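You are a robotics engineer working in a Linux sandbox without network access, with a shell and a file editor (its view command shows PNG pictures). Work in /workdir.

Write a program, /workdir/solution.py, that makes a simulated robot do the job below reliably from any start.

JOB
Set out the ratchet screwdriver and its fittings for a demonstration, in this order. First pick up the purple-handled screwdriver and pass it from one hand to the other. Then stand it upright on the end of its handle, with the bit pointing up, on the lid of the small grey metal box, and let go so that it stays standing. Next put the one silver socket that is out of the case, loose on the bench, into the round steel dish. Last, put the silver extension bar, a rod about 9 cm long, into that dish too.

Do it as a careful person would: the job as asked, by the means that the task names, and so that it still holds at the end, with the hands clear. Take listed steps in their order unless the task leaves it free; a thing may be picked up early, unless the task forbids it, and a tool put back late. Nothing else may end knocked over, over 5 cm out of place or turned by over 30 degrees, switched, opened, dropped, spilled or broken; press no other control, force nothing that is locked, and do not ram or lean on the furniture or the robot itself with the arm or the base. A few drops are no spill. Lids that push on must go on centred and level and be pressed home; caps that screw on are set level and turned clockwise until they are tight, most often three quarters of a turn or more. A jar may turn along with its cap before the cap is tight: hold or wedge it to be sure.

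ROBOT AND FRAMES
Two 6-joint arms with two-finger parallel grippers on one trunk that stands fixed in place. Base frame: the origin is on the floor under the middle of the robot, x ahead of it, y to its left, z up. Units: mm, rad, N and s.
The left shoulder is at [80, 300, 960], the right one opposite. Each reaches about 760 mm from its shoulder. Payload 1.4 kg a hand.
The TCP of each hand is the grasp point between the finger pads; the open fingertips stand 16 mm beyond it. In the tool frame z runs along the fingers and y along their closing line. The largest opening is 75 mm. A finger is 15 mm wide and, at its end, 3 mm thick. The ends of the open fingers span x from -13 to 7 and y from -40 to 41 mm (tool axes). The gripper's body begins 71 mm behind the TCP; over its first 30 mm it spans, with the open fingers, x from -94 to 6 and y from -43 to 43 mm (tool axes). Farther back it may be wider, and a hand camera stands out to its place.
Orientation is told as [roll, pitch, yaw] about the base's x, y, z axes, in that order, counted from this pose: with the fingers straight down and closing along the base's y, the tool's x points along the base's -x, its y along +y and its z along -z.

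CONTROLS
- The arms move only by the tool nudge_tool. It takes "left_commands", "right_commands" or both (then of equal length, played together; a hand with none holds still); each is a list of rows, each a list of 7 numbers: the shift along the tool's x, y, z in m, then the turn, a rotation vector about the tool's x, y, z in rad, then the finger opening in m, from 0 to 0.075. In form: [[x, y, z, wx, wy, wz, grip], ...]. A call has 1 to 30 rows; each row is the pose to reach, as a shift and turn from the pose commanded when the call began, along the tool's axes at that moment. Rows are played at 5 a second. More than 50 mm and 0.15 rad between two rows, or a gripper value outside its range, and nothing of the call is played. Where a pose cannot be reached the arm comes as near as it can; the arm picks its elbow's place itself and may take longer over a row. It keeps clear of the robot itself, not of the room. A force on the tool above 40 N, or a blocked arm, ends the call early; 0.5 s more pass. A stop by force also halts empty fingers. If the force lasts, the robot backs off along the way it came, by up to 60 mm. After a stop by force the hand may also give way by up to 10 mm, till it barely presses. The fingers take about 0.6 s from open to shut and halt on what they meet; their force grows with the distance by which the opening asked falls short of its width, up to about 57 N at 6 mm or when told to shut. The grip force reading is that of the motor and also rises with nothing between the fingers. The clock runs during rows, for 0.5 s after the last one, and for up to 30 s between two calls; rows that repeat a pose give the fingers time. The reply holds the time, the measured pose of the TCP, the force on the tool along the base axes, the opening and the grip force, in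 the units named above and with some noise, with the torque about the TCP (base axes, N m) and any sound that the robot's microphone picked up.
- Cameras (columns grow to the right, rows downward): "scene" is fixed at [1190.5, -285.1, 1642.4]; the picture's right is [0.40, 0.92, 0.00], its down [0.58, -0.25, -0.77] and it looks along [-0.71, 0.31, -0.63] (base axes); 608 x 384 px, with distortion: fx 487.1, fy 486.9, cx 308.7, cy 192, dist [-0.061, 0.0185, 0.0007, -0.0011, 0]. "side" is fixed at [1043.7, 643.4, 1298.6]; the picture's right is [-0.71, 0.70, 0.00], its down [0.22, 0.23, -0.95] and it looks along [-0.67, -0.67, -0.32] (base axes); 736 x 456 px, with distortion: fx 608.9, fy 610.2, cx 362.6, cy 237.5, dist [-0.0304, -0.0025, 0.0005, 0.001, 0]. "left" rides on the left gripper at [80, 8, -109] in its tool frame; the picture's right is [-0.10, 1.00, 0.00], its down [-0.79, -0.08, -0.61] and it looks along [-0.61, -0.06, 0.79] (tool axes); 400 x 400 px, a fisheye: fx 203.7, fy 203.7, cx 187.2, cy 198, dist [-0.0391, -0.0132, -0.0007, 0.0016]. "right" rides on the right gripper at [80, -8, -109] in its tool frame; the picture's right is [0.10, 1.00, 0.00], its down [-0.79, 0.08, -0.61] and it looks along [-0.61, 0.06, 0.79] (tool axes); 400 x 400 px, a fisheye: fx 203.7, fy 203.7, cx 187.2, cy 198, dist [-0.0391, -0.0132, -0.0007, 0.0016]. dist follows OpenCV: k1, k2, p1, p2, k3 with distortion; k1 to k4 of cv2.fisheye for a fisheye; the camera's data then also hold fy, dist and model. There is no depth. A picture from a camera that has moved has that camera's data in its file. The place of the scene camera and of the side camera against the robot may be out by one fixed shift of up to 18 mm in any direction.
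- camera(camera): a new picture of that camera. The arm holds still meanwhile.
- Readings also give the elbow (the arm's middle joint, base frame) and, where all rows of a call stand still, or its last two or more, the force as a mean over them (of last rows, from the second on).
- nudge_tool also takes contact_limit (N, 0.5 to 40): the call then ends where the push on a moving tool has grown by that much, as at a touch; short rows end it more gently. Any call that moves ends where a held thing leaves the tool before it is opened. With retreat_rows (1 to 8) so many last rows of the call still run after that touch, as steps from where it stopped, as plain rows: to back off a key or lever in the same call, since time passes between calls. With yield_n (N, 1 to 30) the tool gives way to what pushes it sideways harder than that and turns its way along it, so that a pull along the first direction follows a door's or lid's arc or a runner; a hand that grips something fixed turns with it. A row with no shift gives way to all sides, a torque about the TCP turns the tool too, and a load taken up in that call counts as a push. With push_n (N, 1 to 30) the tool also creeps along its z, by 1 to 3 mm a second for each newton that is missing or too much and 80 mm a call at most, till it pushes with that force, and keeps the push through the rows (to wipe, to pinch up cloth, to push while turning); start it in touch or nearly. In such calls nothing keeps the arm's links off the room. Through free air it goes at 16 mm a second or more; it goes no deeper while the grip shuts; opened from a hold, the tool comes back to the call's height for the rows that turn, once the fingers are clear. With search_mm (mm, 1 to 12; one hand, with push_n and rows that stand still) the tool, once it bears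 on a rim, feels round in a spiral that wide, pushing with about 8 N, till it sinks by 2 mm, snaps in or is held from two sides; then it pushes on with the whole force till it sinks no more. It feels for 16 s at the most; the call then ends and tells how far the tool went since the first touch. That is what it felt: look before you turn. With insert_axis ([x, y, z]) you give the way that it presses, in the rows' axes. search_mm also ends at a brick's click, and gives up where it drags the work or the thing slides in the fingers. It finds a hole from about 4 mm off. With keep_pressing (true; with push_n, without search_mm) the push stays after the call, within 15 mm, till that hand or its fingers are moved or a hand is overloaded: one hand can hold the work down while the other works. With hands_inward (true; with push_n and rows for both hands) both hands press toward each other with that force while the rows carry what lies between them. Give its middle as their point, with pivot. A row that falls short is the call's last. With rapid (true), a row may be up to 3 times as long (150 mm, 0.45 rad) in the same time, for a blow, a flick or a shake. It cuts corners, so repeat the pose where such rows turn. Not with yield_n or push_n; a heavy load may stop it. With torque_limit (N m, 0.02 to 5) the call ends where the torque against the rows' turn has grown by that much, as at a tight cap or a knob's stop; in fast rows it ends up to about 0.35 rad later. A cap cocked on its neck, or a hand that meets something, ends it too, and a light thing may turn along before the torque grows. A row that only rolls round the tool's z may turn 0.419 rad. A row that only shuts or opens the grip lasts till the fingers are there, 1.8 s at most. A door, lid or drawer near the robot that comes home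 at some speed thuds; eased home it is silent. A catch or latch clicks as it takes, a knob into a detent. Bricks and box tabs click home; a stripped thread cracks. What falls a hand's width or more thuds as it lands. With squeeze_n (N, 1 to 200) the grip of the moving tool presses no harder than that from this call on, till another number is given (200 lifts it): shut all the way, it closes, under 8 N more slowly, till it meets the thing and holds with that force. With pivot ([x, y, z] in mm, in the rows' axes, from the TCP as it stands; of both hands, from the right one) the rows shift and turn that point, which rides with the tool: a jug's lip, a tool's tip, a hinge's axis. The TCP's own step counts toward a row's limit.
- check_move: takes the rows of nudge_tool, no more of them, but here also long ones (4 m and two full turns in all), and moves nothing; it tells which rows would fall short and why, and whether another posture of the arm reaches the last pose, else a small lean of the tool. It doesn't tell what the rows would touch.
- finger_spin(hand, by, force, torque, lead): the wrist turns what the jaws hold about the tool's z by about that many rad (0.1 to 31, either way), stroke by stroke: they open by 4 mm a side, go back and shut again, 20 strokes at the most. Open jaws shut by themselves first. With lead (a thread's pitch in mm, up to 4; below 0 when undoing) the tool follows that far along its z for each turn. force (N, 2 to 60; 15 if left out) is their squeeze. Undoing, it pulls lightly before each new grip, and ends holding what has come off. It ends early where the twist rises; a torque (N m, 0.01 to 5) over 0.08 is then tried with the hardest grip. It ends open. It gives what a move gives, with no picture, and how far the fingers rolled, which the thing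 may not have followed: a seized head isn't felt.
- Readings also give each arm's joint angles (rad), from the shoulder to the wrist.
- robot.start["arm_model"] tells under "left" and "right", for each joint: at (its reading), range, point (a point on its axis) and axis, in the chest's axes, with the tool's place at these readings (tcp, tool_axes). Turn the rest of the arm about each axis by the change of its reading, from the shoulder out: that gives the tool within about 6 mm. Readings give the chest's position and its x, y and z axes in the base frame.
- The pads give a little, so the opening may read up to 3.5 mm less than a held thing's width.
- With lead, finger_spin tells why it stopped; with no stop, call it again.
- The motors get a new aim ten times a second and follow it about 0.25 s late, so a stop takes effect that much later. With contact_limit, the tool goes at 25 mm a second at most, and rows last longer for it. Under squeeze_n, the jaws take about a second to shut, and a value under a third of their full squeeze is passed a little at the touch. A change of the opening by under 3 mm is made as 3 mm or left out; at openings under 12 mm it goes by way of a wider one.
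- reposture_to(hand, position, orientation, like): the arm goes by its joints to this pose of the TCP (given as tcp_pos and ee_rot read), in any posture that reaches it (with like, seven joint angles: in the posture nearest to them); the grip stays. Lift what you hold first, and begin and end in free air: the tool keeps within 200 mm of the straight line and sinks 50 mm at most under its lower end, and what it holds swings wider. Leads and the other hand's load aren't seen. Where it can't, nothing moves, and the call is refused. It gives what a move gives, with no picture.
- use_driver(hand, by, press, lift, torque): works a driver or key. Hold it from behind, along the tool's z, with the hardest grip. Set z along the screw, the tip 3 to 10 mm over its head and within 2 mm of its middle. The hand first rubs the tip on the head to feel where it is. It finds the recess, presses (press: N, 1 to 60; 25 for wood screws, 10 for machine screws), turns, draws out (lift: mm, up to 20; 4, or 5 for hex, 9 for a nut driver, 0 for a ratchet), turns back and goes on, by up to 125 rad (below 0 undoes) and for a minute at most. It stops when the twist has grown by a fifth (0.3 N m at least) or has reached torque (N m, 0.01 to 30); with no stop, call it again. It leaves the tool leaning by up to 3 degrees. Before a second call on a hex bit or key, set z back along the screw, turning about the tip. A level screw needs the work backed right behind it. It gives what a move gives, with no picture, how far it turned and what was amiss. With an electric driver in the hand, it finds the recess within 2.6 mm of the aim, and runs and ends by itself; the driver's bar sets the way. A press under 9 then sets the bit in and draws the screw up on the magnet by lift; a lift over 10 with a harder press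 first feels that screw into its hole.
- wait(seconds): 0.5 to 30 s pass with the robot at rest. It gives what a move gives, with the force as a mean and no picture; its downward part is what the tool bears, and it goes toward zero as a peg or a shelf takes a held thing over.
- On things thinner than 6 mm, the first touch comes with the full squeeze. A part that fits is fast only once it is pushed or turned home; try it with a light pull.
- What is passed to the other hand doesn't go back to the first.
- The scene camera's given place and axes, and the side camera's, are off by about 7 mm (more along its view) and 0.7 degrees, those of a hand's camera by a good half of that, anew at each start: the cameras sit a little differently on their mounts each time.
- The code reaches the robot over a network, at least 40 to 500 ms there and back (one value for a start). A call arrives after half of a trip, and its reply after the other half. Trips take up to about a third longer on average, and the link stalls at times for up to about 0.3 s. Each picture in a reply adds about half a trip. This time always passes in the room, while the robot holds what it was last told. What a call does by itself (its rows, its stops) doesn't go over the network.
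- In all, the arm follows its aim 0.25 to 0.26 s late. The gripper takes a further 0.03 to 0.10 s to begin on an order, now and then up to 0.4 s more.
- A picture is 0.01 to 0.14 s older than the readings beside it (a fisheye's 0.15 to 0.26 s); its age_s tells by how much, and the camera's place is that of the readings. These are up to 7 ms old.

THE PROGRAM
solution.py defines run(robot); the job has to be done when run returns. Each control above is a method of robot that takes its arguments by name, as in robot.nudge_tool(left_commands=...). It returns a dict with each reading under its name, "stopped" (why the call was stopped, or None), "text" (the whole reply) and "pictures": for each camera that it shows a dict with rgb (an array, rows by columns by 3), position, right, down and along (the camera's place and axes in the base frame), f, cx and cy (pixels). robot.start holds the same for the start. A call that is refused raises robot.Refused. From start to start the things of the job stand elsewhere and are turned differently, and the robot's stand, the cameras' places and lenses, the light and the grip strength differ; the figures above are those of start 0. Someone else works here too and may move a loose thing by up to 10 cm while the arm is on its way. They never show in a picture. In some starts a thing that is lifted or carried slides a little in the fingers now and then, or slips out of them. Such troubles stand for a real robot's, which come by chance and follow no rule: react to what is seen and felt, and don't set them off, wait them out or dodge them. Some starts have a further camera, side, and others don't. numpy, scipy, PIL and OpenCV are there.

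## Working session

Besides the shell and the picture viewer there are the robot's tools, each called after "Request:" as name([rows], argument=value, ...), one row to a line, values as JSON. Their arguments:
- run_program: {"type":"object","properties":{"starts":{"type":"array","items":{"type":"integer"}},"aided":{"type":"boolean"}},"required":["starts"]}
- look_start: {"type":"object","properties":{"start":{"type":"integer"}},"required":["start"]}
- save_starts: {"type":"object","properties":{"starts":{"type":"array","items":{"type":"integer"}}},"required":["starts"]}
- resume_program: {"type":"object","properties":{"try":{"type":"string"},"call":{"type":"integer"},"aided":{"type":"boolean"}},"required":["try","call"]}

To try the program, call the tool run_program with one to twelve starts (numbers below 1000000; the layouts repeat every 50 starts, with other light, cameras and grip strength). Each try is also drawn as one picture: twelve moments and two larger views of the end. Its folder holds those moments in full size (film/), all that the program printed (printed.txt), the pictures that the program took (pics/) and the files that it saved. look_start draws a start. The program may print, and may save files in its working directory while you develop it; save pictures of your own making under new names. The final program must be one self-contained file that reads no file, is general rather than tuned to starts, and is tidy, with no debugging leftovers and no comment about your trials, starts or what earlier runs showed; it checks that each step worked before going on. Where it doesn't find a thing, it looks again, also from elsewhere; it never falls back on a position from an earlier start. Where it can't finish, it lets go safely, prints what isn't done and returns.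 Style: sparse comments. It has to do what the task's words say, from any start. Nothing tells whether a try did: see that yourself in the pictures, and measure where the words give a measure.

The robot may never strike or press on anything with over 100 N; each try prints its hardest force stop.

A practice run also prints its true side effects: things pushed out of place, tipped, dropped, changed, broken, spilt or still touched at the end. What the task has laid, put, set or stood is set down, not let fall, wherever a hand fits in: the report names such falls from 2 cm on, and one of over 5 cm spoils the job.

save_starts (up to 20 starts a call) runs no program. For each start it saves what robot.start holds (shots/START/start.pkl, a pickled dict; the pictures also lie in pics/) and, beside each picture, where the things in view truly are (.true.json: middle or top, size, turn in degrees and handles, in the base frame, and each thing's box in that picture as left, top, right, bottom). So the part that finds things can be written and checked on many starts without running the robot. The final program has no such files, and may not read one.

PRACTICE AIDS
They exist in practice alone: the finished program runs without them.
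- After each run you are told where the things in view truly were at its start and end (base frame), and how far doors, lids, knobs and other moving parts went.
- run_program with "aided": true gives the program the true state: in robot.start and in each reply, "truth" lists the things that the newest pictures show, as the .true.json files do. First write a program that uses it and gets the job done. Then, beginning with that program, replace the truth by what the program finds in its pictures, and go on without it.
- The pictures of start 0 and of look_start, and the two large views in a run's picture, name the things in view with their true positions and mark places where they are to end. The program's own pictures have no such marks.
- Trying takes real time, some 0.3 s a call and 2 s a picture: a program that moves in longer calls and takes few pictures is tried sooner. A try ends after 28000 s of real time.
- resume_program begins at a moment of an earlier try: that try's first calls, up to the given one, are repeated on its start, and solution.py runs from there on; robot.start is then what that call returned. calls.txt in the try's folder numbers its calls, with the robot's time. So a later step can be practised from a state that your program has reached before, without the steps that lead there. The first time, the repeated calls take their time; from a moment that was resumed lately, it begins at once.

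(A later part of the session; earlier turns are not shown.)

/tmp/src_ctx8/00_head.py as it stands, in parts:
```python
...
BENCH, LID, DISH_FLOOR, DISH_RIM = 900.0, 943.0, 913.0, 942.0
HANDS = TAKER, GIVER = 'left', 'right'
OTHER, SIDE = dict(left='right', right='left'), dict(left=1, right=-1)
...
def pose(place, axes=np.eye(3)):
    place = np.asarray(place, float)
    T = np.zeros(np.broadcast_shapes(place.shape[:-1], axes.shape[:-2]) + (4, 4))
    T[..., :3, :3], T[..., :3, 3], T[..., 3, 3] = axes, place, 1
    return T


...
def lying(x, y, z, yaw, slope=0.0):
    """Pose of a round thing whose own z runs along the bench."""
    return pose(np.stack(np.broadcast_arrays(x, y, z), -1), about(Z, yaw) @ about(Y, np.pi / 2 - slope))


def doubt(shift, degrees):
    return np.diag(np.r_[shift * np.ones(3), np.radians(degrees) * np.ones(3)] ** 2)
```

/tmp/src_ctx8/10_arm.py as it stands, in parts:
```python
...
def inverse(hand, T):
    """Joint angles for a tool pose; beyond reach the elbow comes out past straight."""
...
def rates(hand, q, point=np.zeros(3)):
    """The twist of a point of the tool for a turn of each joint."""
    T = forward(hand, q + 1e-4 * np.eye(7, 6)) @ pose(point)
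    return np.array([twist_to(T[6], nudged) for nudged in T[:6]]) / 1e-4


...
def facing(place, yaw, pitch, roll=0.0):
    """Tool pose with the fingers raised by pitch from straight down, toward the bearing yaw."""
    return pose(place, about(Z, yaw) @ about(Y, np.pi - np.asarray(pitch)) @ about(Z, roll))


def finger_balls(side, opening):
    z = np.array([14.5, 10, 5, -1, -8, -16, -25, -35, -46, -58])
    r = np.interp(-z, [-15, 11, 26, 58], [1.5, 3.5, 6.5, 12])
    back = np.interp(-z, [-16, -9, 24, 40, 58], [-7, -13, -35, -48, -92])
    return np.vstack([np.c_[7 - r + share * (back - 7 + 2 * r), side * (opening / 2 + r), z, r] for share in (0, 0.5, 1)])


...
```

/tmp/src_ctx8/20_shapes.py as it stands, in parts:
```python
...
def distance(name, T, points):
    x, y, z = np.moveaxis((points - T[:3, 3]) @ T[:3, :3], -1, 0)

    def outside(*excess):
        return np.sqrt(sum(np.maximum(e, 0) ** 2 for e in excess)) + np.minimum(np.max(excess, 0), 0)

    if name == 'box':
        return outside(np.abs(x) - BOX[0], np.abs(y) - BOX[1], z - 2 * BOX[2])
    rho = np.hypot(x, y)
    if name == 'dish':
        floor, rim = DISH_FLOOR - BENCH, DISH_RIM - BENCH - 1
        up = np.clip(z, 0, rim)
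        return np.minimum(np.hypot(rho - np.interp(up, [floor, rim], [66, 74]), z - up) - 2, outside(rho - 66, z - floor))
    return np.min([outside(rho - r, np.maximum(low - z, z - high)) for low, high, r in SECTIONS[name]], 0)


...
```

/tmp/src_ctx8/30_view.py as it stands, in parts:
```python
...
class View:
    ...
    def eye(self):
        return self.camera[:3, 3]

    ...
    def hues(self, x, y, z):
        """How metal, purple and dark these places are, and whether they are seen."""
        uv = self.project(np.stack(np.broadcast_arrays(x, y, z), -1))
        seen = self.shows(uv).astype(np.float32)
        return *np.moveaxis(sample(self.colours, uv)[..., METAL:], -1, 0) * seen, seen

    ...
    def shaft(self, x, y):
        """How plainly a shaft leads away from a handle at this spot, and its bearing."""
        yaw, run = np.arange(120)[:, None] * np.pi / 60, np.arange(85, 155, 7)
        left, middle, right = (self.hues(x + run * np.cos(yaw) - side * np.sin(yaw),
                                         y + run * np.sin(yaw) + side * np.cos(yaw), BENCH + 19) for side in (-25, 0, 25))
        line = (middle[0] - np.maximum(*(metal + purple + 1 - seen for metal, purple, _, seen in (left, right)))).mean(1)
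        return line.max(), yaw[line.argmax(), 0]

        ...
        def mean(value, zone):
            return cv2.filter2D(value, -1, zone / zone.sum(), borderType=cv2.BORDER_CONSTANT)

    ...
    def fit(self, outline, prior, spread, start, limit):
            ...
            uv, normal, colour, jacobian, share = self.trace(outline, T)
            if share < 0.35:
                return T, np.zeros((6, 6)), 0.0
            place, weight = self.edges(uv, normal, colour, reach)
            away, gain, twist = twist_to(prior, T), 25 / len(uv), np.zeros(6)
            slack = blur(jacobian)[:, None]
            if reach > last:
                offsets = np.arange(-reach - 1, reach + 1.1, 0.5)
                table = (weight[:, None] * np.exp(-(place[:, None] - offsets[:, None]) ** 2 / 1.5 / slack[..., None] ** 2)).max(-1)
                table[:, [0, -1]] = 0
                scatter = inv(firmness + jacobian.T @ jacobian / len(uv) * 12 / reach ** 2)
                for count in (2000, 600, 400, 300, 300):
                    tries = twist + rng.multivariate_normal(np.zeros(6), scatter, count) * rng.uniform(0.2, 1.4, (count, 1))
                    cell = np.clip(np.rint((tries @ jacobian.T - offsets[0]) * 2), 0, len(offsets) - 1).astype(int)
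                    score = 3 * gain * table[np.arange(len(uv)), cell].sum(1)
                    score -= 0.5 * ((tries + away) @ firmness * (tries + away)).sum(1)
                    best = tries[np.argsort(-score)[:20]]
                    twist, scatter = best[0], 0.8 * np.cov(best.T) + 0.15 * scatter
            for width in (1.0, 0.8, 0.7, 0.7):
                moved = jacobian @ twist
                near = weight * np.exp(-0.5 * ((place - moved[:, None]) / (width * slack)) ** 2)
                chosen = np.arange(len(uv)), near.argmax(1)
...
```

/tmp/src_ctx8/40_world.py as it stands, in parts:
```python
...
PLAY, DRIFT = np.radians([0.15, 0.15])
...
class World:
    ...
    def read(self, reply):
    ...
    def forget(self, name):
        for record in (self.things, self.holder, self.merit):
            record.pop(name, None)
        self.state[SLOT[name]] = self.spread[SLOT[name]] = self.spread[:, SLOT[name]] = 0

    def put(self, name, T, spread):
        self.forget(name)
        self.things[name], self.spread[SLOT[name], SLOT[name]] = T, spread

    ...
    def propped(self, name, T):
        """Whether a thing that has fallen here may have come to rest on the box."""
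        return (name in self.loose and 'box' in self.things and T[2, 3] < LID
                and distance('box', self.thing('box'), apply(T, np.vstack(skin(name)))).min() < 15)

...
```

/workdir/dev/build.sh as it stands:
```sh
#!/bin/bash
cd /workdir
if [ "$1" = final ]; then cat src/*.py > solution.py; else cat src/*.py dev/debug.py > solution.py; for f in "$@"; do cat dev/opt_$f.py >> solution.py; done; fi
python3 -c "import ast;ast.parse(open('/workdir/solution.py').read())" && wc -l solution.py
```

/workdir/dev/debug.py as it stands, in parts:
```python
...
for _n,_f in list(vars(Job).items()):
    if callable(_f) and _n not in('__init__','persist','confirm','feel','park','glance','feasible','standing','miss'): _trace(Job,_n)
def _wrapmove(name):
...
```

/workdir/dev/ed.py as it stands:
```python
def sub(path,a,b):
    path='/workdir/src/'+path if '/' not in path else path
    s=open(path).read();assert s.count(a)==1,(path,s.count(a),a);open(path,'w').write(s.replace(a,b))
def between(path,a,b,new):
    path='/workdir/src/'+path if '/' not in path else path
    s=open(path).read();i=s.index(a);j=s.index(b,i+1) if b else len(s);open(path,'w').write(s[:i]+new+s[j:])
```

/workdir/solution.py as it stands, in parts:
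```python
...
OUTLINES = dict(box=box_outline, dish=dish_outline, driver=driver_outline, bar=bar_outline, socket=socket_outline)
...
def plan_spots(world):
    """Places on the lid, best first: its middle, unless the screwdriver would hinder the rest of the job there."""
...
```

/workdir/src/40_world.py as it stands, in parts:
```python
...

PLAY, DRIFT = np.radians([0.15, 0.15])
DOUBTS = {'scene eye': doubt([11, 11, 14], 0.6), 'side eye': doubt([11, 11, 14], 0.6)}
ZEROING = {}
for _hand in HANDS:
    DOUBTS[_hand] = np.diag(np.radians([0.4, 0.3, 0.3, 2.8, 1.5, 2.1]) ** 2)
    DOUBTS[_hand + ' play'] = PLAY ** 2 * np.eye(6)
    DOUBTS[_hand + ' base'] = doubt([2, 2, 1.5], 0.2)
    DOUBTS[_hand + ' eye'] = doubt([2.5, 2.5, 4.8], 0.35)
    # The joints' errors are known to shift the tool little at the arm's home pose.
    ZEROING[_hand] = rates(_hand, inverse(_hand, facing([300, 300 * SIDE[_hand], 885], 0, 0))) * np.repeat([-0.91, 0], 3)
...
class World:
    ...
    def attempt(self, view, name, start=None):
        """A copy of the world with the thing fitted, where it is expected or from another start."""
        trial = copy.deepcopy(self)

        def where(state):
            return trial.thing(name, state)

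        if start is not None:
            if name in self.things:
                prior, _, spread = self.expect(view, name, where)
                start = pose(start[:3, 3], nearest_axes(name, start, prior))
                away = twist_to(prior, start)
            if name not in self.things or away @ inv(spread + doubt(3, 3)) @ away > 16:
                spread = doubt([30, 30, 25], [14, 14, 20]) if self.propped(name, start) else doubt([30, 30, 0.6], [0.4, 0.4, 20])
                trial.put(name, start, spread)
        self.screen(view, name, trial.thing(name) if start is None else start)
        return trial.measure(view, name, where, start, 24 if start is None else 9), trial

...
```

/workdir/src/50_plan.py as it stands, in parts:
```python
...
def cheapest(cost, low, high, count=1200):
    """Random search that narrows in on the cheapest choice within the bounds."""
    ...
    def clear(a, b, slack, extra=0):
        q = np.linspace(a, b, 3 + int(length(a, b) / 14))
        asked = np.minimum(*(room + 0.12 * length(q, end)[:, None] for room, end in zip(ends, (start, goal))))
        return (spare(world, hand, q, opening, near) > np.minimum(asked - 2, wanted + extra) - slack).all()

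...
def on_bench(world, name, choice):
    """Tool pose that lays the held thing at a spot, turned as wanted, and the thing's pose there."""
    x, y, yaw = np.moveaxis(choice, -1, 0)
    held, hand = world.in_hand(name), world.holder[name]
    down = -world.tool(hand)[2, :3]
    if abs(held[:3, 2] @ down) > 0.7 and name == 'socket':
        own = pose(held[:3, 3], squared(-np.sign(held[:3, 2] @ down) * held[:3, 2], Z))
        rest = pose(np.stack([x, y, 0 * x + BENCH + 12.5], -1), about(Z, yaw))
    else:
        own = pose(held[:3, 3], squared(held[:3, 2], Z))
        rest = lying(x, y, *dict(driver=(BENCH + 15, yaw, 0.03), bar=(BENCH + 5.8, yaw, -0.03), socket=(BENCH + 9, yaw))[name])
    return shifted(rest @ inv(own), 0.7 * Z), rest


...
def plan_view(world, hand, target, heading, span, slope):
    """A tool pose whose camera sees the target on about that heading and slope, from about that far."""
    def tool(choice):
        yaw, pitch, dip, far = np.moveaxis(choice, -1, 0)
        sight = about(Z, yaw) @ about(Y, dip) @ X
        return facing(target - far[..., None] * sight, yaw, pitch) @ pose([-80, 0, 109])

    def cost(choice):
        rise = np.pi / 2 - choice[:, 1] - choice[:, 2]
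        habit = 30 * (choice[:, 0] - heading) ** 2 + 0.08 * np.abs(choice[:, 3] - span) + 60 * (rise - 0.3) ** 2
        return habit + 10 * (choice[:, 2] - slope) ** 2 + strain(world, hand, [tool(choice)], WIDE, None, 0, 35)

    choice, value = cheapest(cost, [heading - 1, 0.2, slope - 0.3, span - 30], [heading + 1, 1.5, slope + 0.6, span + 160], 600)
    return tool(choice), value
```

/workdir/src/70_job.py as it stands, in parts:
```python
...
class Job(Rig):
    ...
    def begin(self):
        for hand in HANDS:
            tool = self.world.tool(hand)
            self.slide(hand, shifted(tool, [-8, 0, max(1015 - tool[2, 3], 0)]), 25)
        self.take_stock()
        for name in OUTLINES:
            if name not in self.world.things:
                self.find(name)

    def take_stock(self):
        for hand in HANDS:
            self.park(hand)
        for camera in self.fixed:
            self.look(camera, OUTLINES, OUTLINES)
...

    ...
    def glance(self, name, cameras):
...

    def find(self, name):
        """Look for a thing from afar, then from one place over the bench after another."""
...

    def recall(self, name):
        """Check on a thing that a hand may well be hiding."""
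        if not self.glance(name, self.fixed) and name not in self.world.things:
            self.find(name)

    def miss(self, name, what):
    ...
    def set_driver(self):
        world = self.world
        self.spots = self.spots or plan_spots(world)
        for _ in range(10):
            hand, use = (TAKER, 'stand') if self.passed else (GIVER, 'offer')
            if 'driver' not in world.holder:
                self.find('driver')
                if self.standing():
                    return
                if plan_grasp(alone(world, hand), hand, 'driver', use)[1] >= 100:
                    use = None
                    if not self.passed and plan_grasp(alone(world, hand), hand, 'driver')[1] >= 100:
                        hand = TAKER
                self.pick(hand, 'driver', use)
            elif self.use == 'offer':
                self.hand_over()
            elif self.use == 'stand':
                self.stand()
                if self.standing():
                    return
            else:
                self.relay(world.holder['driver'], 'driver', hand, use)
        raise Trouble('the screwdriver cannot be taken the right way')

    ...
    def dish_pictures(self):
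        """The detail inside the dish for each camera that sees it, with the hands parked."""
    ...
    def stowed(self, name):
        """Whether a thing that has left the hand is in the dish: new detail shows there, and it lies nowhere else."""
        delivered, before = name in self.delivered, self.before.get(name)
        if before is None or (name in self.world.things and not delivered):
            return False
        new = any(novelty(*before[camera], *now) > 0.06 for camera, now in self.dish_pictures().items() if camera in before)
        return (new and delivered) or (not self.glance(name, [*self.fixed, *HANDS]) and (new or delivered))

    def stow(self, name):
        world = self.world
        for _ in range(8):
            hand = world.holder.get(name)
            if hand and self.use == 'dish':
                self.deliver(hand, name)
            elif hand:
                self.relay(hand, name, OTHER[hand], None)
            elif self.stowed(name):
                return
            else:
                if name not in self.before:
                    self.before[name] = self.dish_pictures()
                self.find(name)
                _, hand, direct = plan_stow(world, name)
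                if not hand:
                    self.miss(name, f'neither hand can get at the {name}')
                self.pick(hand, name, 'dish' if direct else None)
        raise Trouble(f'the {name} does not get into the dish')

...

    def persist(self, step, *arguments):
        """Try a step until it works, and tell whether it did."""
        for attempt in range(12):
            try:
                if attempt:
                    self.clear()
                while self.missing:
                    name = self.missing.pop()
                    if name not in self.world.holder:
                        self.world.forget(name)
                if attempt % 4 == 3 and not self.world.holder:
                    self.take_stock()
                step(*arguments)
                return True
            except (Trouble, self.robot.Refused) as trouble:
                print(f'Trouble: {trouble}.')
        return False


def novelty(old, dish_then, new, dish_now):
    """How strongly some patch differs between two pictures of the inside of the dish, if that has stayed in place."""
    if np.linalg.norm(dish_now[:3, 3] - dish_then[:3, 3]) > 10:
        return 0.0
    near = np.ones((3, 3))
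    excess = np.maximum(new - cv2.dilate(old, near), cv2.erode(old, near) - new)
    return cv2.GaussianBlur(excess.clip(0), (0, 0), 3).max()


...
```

```bash
cd /workdir; cat > /tmp/e.py <<'E'
exec(open('dev/ed.py').read())
sub('00_head.py','''degrees) * np.ones(3)] ** 2)
''','''degrees) * np.ones(3)] ** 2)

''')
sub('10_arm.py','''    return np.vstack([np.c_[7 - r + share * (back - 7 + 2 * r), side * (opening / 2 + r), z, r] for share in (0, 0.5, 1)])
''','''    return np.vstack([np.c_[x, side * (opening / 2 + r), z, r] for x in np.linspace(7 - r, back + r, 3)])
''')
sub('20_shapes.py','''        return np.minimum(np.hypot(rho - np.interp(up, [floor, rim], [66, 74]), z - up) - 2, outside(rho - 66, z - floor))
''','''        wall = np.hypot(rho - np.interp(up, [floor, rim], [66, 74]), z - up) - 2
        return np.minimum(wall, outside(rho - 66, z - floor))
''')
sub('30_view.py','''        left, middle, right = (self.hues(x + run * np.cos(yaw) - side * np.sin(yaw),
                                         y + run * np.sin(yaw) + side * np.cos(yaw), BENCH + 19) for side in (-25, 0, 25))
        line = (middle[0] - np.maximum(*(metal + purple + 1 - seen for metal, purple, _, seen in (left, right)))).mean(1)
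''','''        cos, sin = np.cos(yaw), np.sin(yaw)
        middle, *beside = (self.hues(x + run * cos - side * sin, y + run * sin + side * cos, BENCH + 19)
                           for side in (0, -25, 25))
        clutter = np.maximum(*(metal + purple + 1 - seen for metal, purple, _, seen in beside))
        line = (middle[0] - clutter).mean(1)
''')
sub('30_view.py','''                table = (weight[:, None] * np.exp(-(place[:, None] - offsets[:, None]) ** 2 / 1.5 / slack[..., None] ** 2)).max(-1)
''','''                misfit = (place[:, None] - offsets[:, None]) / slack[..., None]
                table = (weight[:, None] * np.exp(-misfit ** 2 / 1.5)).max(-1)
''')
sub('30_view.py','''                    tries = twist + rng.multivariate_normal(np.zeros(6), scatter, count) * rng.uniform(0.2, 1.4, (count, 1))
''','''                    steps = rng.multivariate_normal(np.zeros(6), scatter, count)
                    tries = twist + steps * rng.uniform(0.2, 1.4, (count, 1))
''')
between('40_world.py','PLAY, DRIFT =','LEAN =','''PLAY, DRIFT = np.radians([0.15, 0.15])
ARM_DOUBTS = {'': np.diag(np.radians([0.4, 0.3, 0.3, 2.8, 1.5, 2.1]) ** 2), ' play': PLAY ** 2 * np.eye(6),
              ' base': doubt([2, 2, 1.5], 0.2), ' eye': doubt([2.5, 2.5, 4.8], 0.35)}
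DOUBTS = {'scene eye': doubt([11, 11, 14], 0.6), 'side eye': doubt([11, 11, 14], 0.6),
          **{hand + part: spread for hand in HANDS for part, spread in ARM_DOUBTS.items()}}
# The joints' errors shift the tool little at the arm's home pose.
HOME = {hand: inverse(hand, facing([300, 300 * SIDE[hand], 885], 0, 0)) for hand in HANDS}
ZEROING = {hand: rates(hand, HOME[hand]) * np.repeat([-0.91, 0], 3) for hand in HANDS}
''')
sub('40_world.py','''                spread = doubt([30, 30, 25], [14, 14, 20]) if self.propped(name, start) else doubt([30, 30, 0.6], [0.4, 0.4, 20])
                trial.put(name, start, spread)
''','''                rise, tilt = (25, 14) if self.propped(name, start) else (0.6, 0.4)
                trial.put(name, start, doubt([30, 30, rise], [tilt, tilt, 20]))
''')
sub('50_plan.py','''        rest = lying(x, y, *dict(driver=(BENCH + 15, yaw, 0.03), bar=(BENCH + 5.8, yaw, -0.03), socket=(BENCH + 9, yaw))[name])
''','''        height, slope = dict(driver=(15, 0.03), bar=(5.8, -0.03), socket=(9, 0))[name]
        rest = lying(x, y, BENCH + height, yaw, slope)
''')
sub('50_plan.py','''    choice, value = cheapest(cost, [heading - 1, 0.2, slope - 0.3, span - 30], [heading + 1, 1.5, slope + 0.6, span + 160], 600)
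''','''    low, high = [heading - 1, 0.2, slope - 0.3, span - 30], [heading + 1, 1.5, slope + 0.6, span + 160]
    choice, value = cheapest(cost, low, high, 600)
''')
sub('70_job.py','''        new = any(novelty(*before[camera], *now) > 0.06 for camera, now in self.dish_pictures().items() if camera in before)
''','''        after = self.dish_pictures()
        new = any(novelty(*before[camera], *after[camera]) > 0.06 for camera in after if camera in before)
''')
between('70_job.py','    def persist(','def novelty(','''    def regroup(self, thoroughly):
        """After trouble: get the hands clear, give up what was believed in vain, and look again."""
        world = self.world
        self.clear()
        while self.missing:
            name = self.missing.pop()
            if name not in world.holder:
                world.forget(name)
        if thoroughly and not world.holder:
            self.take_stock()
        for name in ('box', 'dish'):
            if name not in world.things:
                self.find(name)

    def persist(self, step, *arguments):
        """Try a step until it works, and tell whether it did."""
        for attempt in range(12):
            try:
                if attempt:
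                    self.regroup(attempt % 4 == 3)
                step(*arguments)
                return True
            except (Trouble, self.robot.Refused) as trouble:
                print(f'Trouble: {trouble}.')
        return False


''')
import re
for f in sorted(__import__('glob').glob('src/*.py')):
    s=open(f).read().strip('\n')+'\n'
    open(f,'w').write(s+('\n\n' if '70_' not in f else ''))
E
python3 /tmp/e.py; awk 'length>120{print FILENAME":"FNR": "length}' src/*.py; dev/build.sh final; grep -n -B3 -A2 '^# ------' solution.py | head -70; grep -n "def abandon" -A45 solution.py
```

```text
1654 solution.py
17-    pass
18-
19-
20:# ---------------------------------------------------------------- geometry
21-
22-def turn(vector):
--
83-    return np.diag(np.r_[shift * np.ones(3), np.radians(degrees) * np.ones(3)] ** 2)
84-
85-
86:# ---------------------------------------------------------------- arms
87-
88-BASES = dict(left=np.array([60, 300, 960.0]), right=np.array([60, -300, 960.0]))
--
158-    return [(link, np.array(balls, float)) for link, balls in parts]
159-
160-
161:# ---------------------------------------------------------------- shapes
162-
163-BOX = np.array([60, 40, (LID - BENCH) / 2])
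--
287-OUTLINES = dict(box=box_outline, dish=dish_outline, driver=driver_outline, bar=bar_outline, socket=socket_outline)
288-
289-
290:# ---------------------------------------------------------------- pictures
291-
292-AREA = np.array([[280, -700], [920, 500]])
--
526-        return T, information, float(near[chosen].mean())
527-
528-
529:# ---------------------------------------------------------------- what is known
530-
531-PLAY, DRIFT = np.radians([0.15, 0.15])
--
781-    return aligning(reference[:3, 2], axis) @ reference[:3, :3]
782-
783-
784:# ---------------------------------------------------------------- planning
785-
786-SPOTS = [(0, 0), (-26, -10), (-26, 10), (26, -10), (26, 10)]
--
1132-    return tool(choice), value
1133-
1134-
1135:# ---------------------------------------------------------------- moving and looking
1136-
1137-WIDTHS = dict(driver=(25, 36), socket=(13.5, 27), bar=(5.5, 13.5))
--
1253-    return max(np.linalg.norm(twist[:3]), 100 * np.linalg.norm(twist[3:]))
1254-
1255-
1256:# ---------------------------------------------------------------- the job
1257-
1258-PARK = {hand: facing([330, 330 * SIDE[hand], 1090], -0.35 * SIDE[hand], 0.6) for hand in HANDS}
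1600:    def abandon(self):
1601-        for name, hand in list(self.world.holder.items()):
1602-            self.relay(hand, name, hand, None)
1603-        self.clear()
1604-
1605-    def regroup(self, thoroughly):
1606-        """After trouble: get the hands clear, give up what was believed in vain, and look again."""
1607-        world = self.world
1608-        self.clear()
1609-        while self.missing:
1610-            name = self.missing.pop()
1611-            if name not in world.holder:
1612-                world.forget(name)
1613-        if thoroughly and not world.holder:
1614-            self.take_stock()
1615-        for name in ('box', 'dish'):
1616-            if name not in world.things:
1617-                self.find(name)
1618-
1619-    def persist(self, step, *arguments):
1620-        """Try a step until it works, and tell whether it did."""
1621-        for attempt in range(12):
1622-            try:
1623-                if attempt:
1624-                    self.regroup(attempt % 4 == 3)
1625-                step(*arguments)
1626-                return True
1627-            except (Trouble, self.robot.Refused) as trouble:
1628-                print(f'Trouble: {trouble}.')
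1629-        return False
1630-
1631-
1632-def novelty(old, dish_then, new, dish_now):
1633-    """How strongly some patch differs between two pictures of the inside of the dish, if that has stayed in place."""
1634-    if np.linalg.norm(dish_now[:3, 3] - dish_then[:3, 3]) > 10:
1635-        return 0.0
1636-    near = np.ones((3, 3))
1637-    excess = np.maximum(new - cv2.dilate(old, near), cv2.erode(old, near) - new)
1638-    return cv2.GaussianBlur(excess.clip(0), (0, 0), 3).max()
1639-
1640-
1641-def run(robot):
1642-    job = Job(robot)
1643-    steps = [('finding the things', job.begin),
1644-             ('passing the screwdriver and standing it on the box', job.set_driver),
1645-             ('putting the socket in the dish', job.stow, 'socket'),
```

```bash
cd /workdir; cat > /tmp/e.py <<'E'
exec(open('dev/ed.py').read())
sub('70_job.py','''        for name in ('box', 'dish'):
            if name not in world.things:
                self.find(name)

    def persist''','''
    def persist''')
sub('70_job.py','''        for name in OUTLINES:
            if name not in self.world.things:
                self.find(name)
''','''        self.know(*OUTLINES)
''')
sub('70_job.py','''    def recall(self, name):
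        """Check on a thing that a hand may well be hiding."""
        if not self.glance(name, self.fixed) and name not in self.world.things:
            self.find(name)
''','''    def know(self, *names):
        for name in names:
            if name not in self.world.things:
                self.find(name)

    def recall(self, name):
        """Check on a thing that a hand may well be hiding."""
        self.glance(name, self.fixed)
        self.know(name)
''')
sub('70_job.py','''        self.spots = self.spots or plan_spots(world)
''','''        self.know('box')
        self.spots = self.spots or plan_spots(world)
''')
sub('70_job.py','''    def stow(self, name):
        world = self.world
''','''    def stow(self, name):
        world = self.world
        self.know('dish')
''')
sub('70_job.py','''        self.clear()
        if not self.glance('driver', [*HANDS, *self.fixed]):''','''        self.clear()
        self.know('box')
        if not self.glance('driver', [*HANDS, *self.fixed]):''')
sub('dev/debug.py',"'standing','miss')","'standing','miss','know')")
E
python3 /tmp/e.py; dev/build.sh; cat dev/opt_noside.py; grep -n "def regroup" -A14 solution.py
```

```text
1767 solution.py
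_OPT['drop']=('side',)
1611:    def regroup(self, thoroughly):
1612-        """After trouble: get the hands clear, give up what was believed in vain, and look again."""
1613-        world = self.world
1614-        self.clear()
1615-        while self.missing:
1616-            name = self.missing.pop()
1617-            if name not in world.holder:
1618-                world.forget(name)
1619-        if thoroughly and not world.holder:
1620-            self.take_stock()
1621-
1622-    def persist(self, step, *arguments):
1623-        """Try a step until it works, and tell whether it did."""
1624-        for attempt in range(12):
1625-            try:
```

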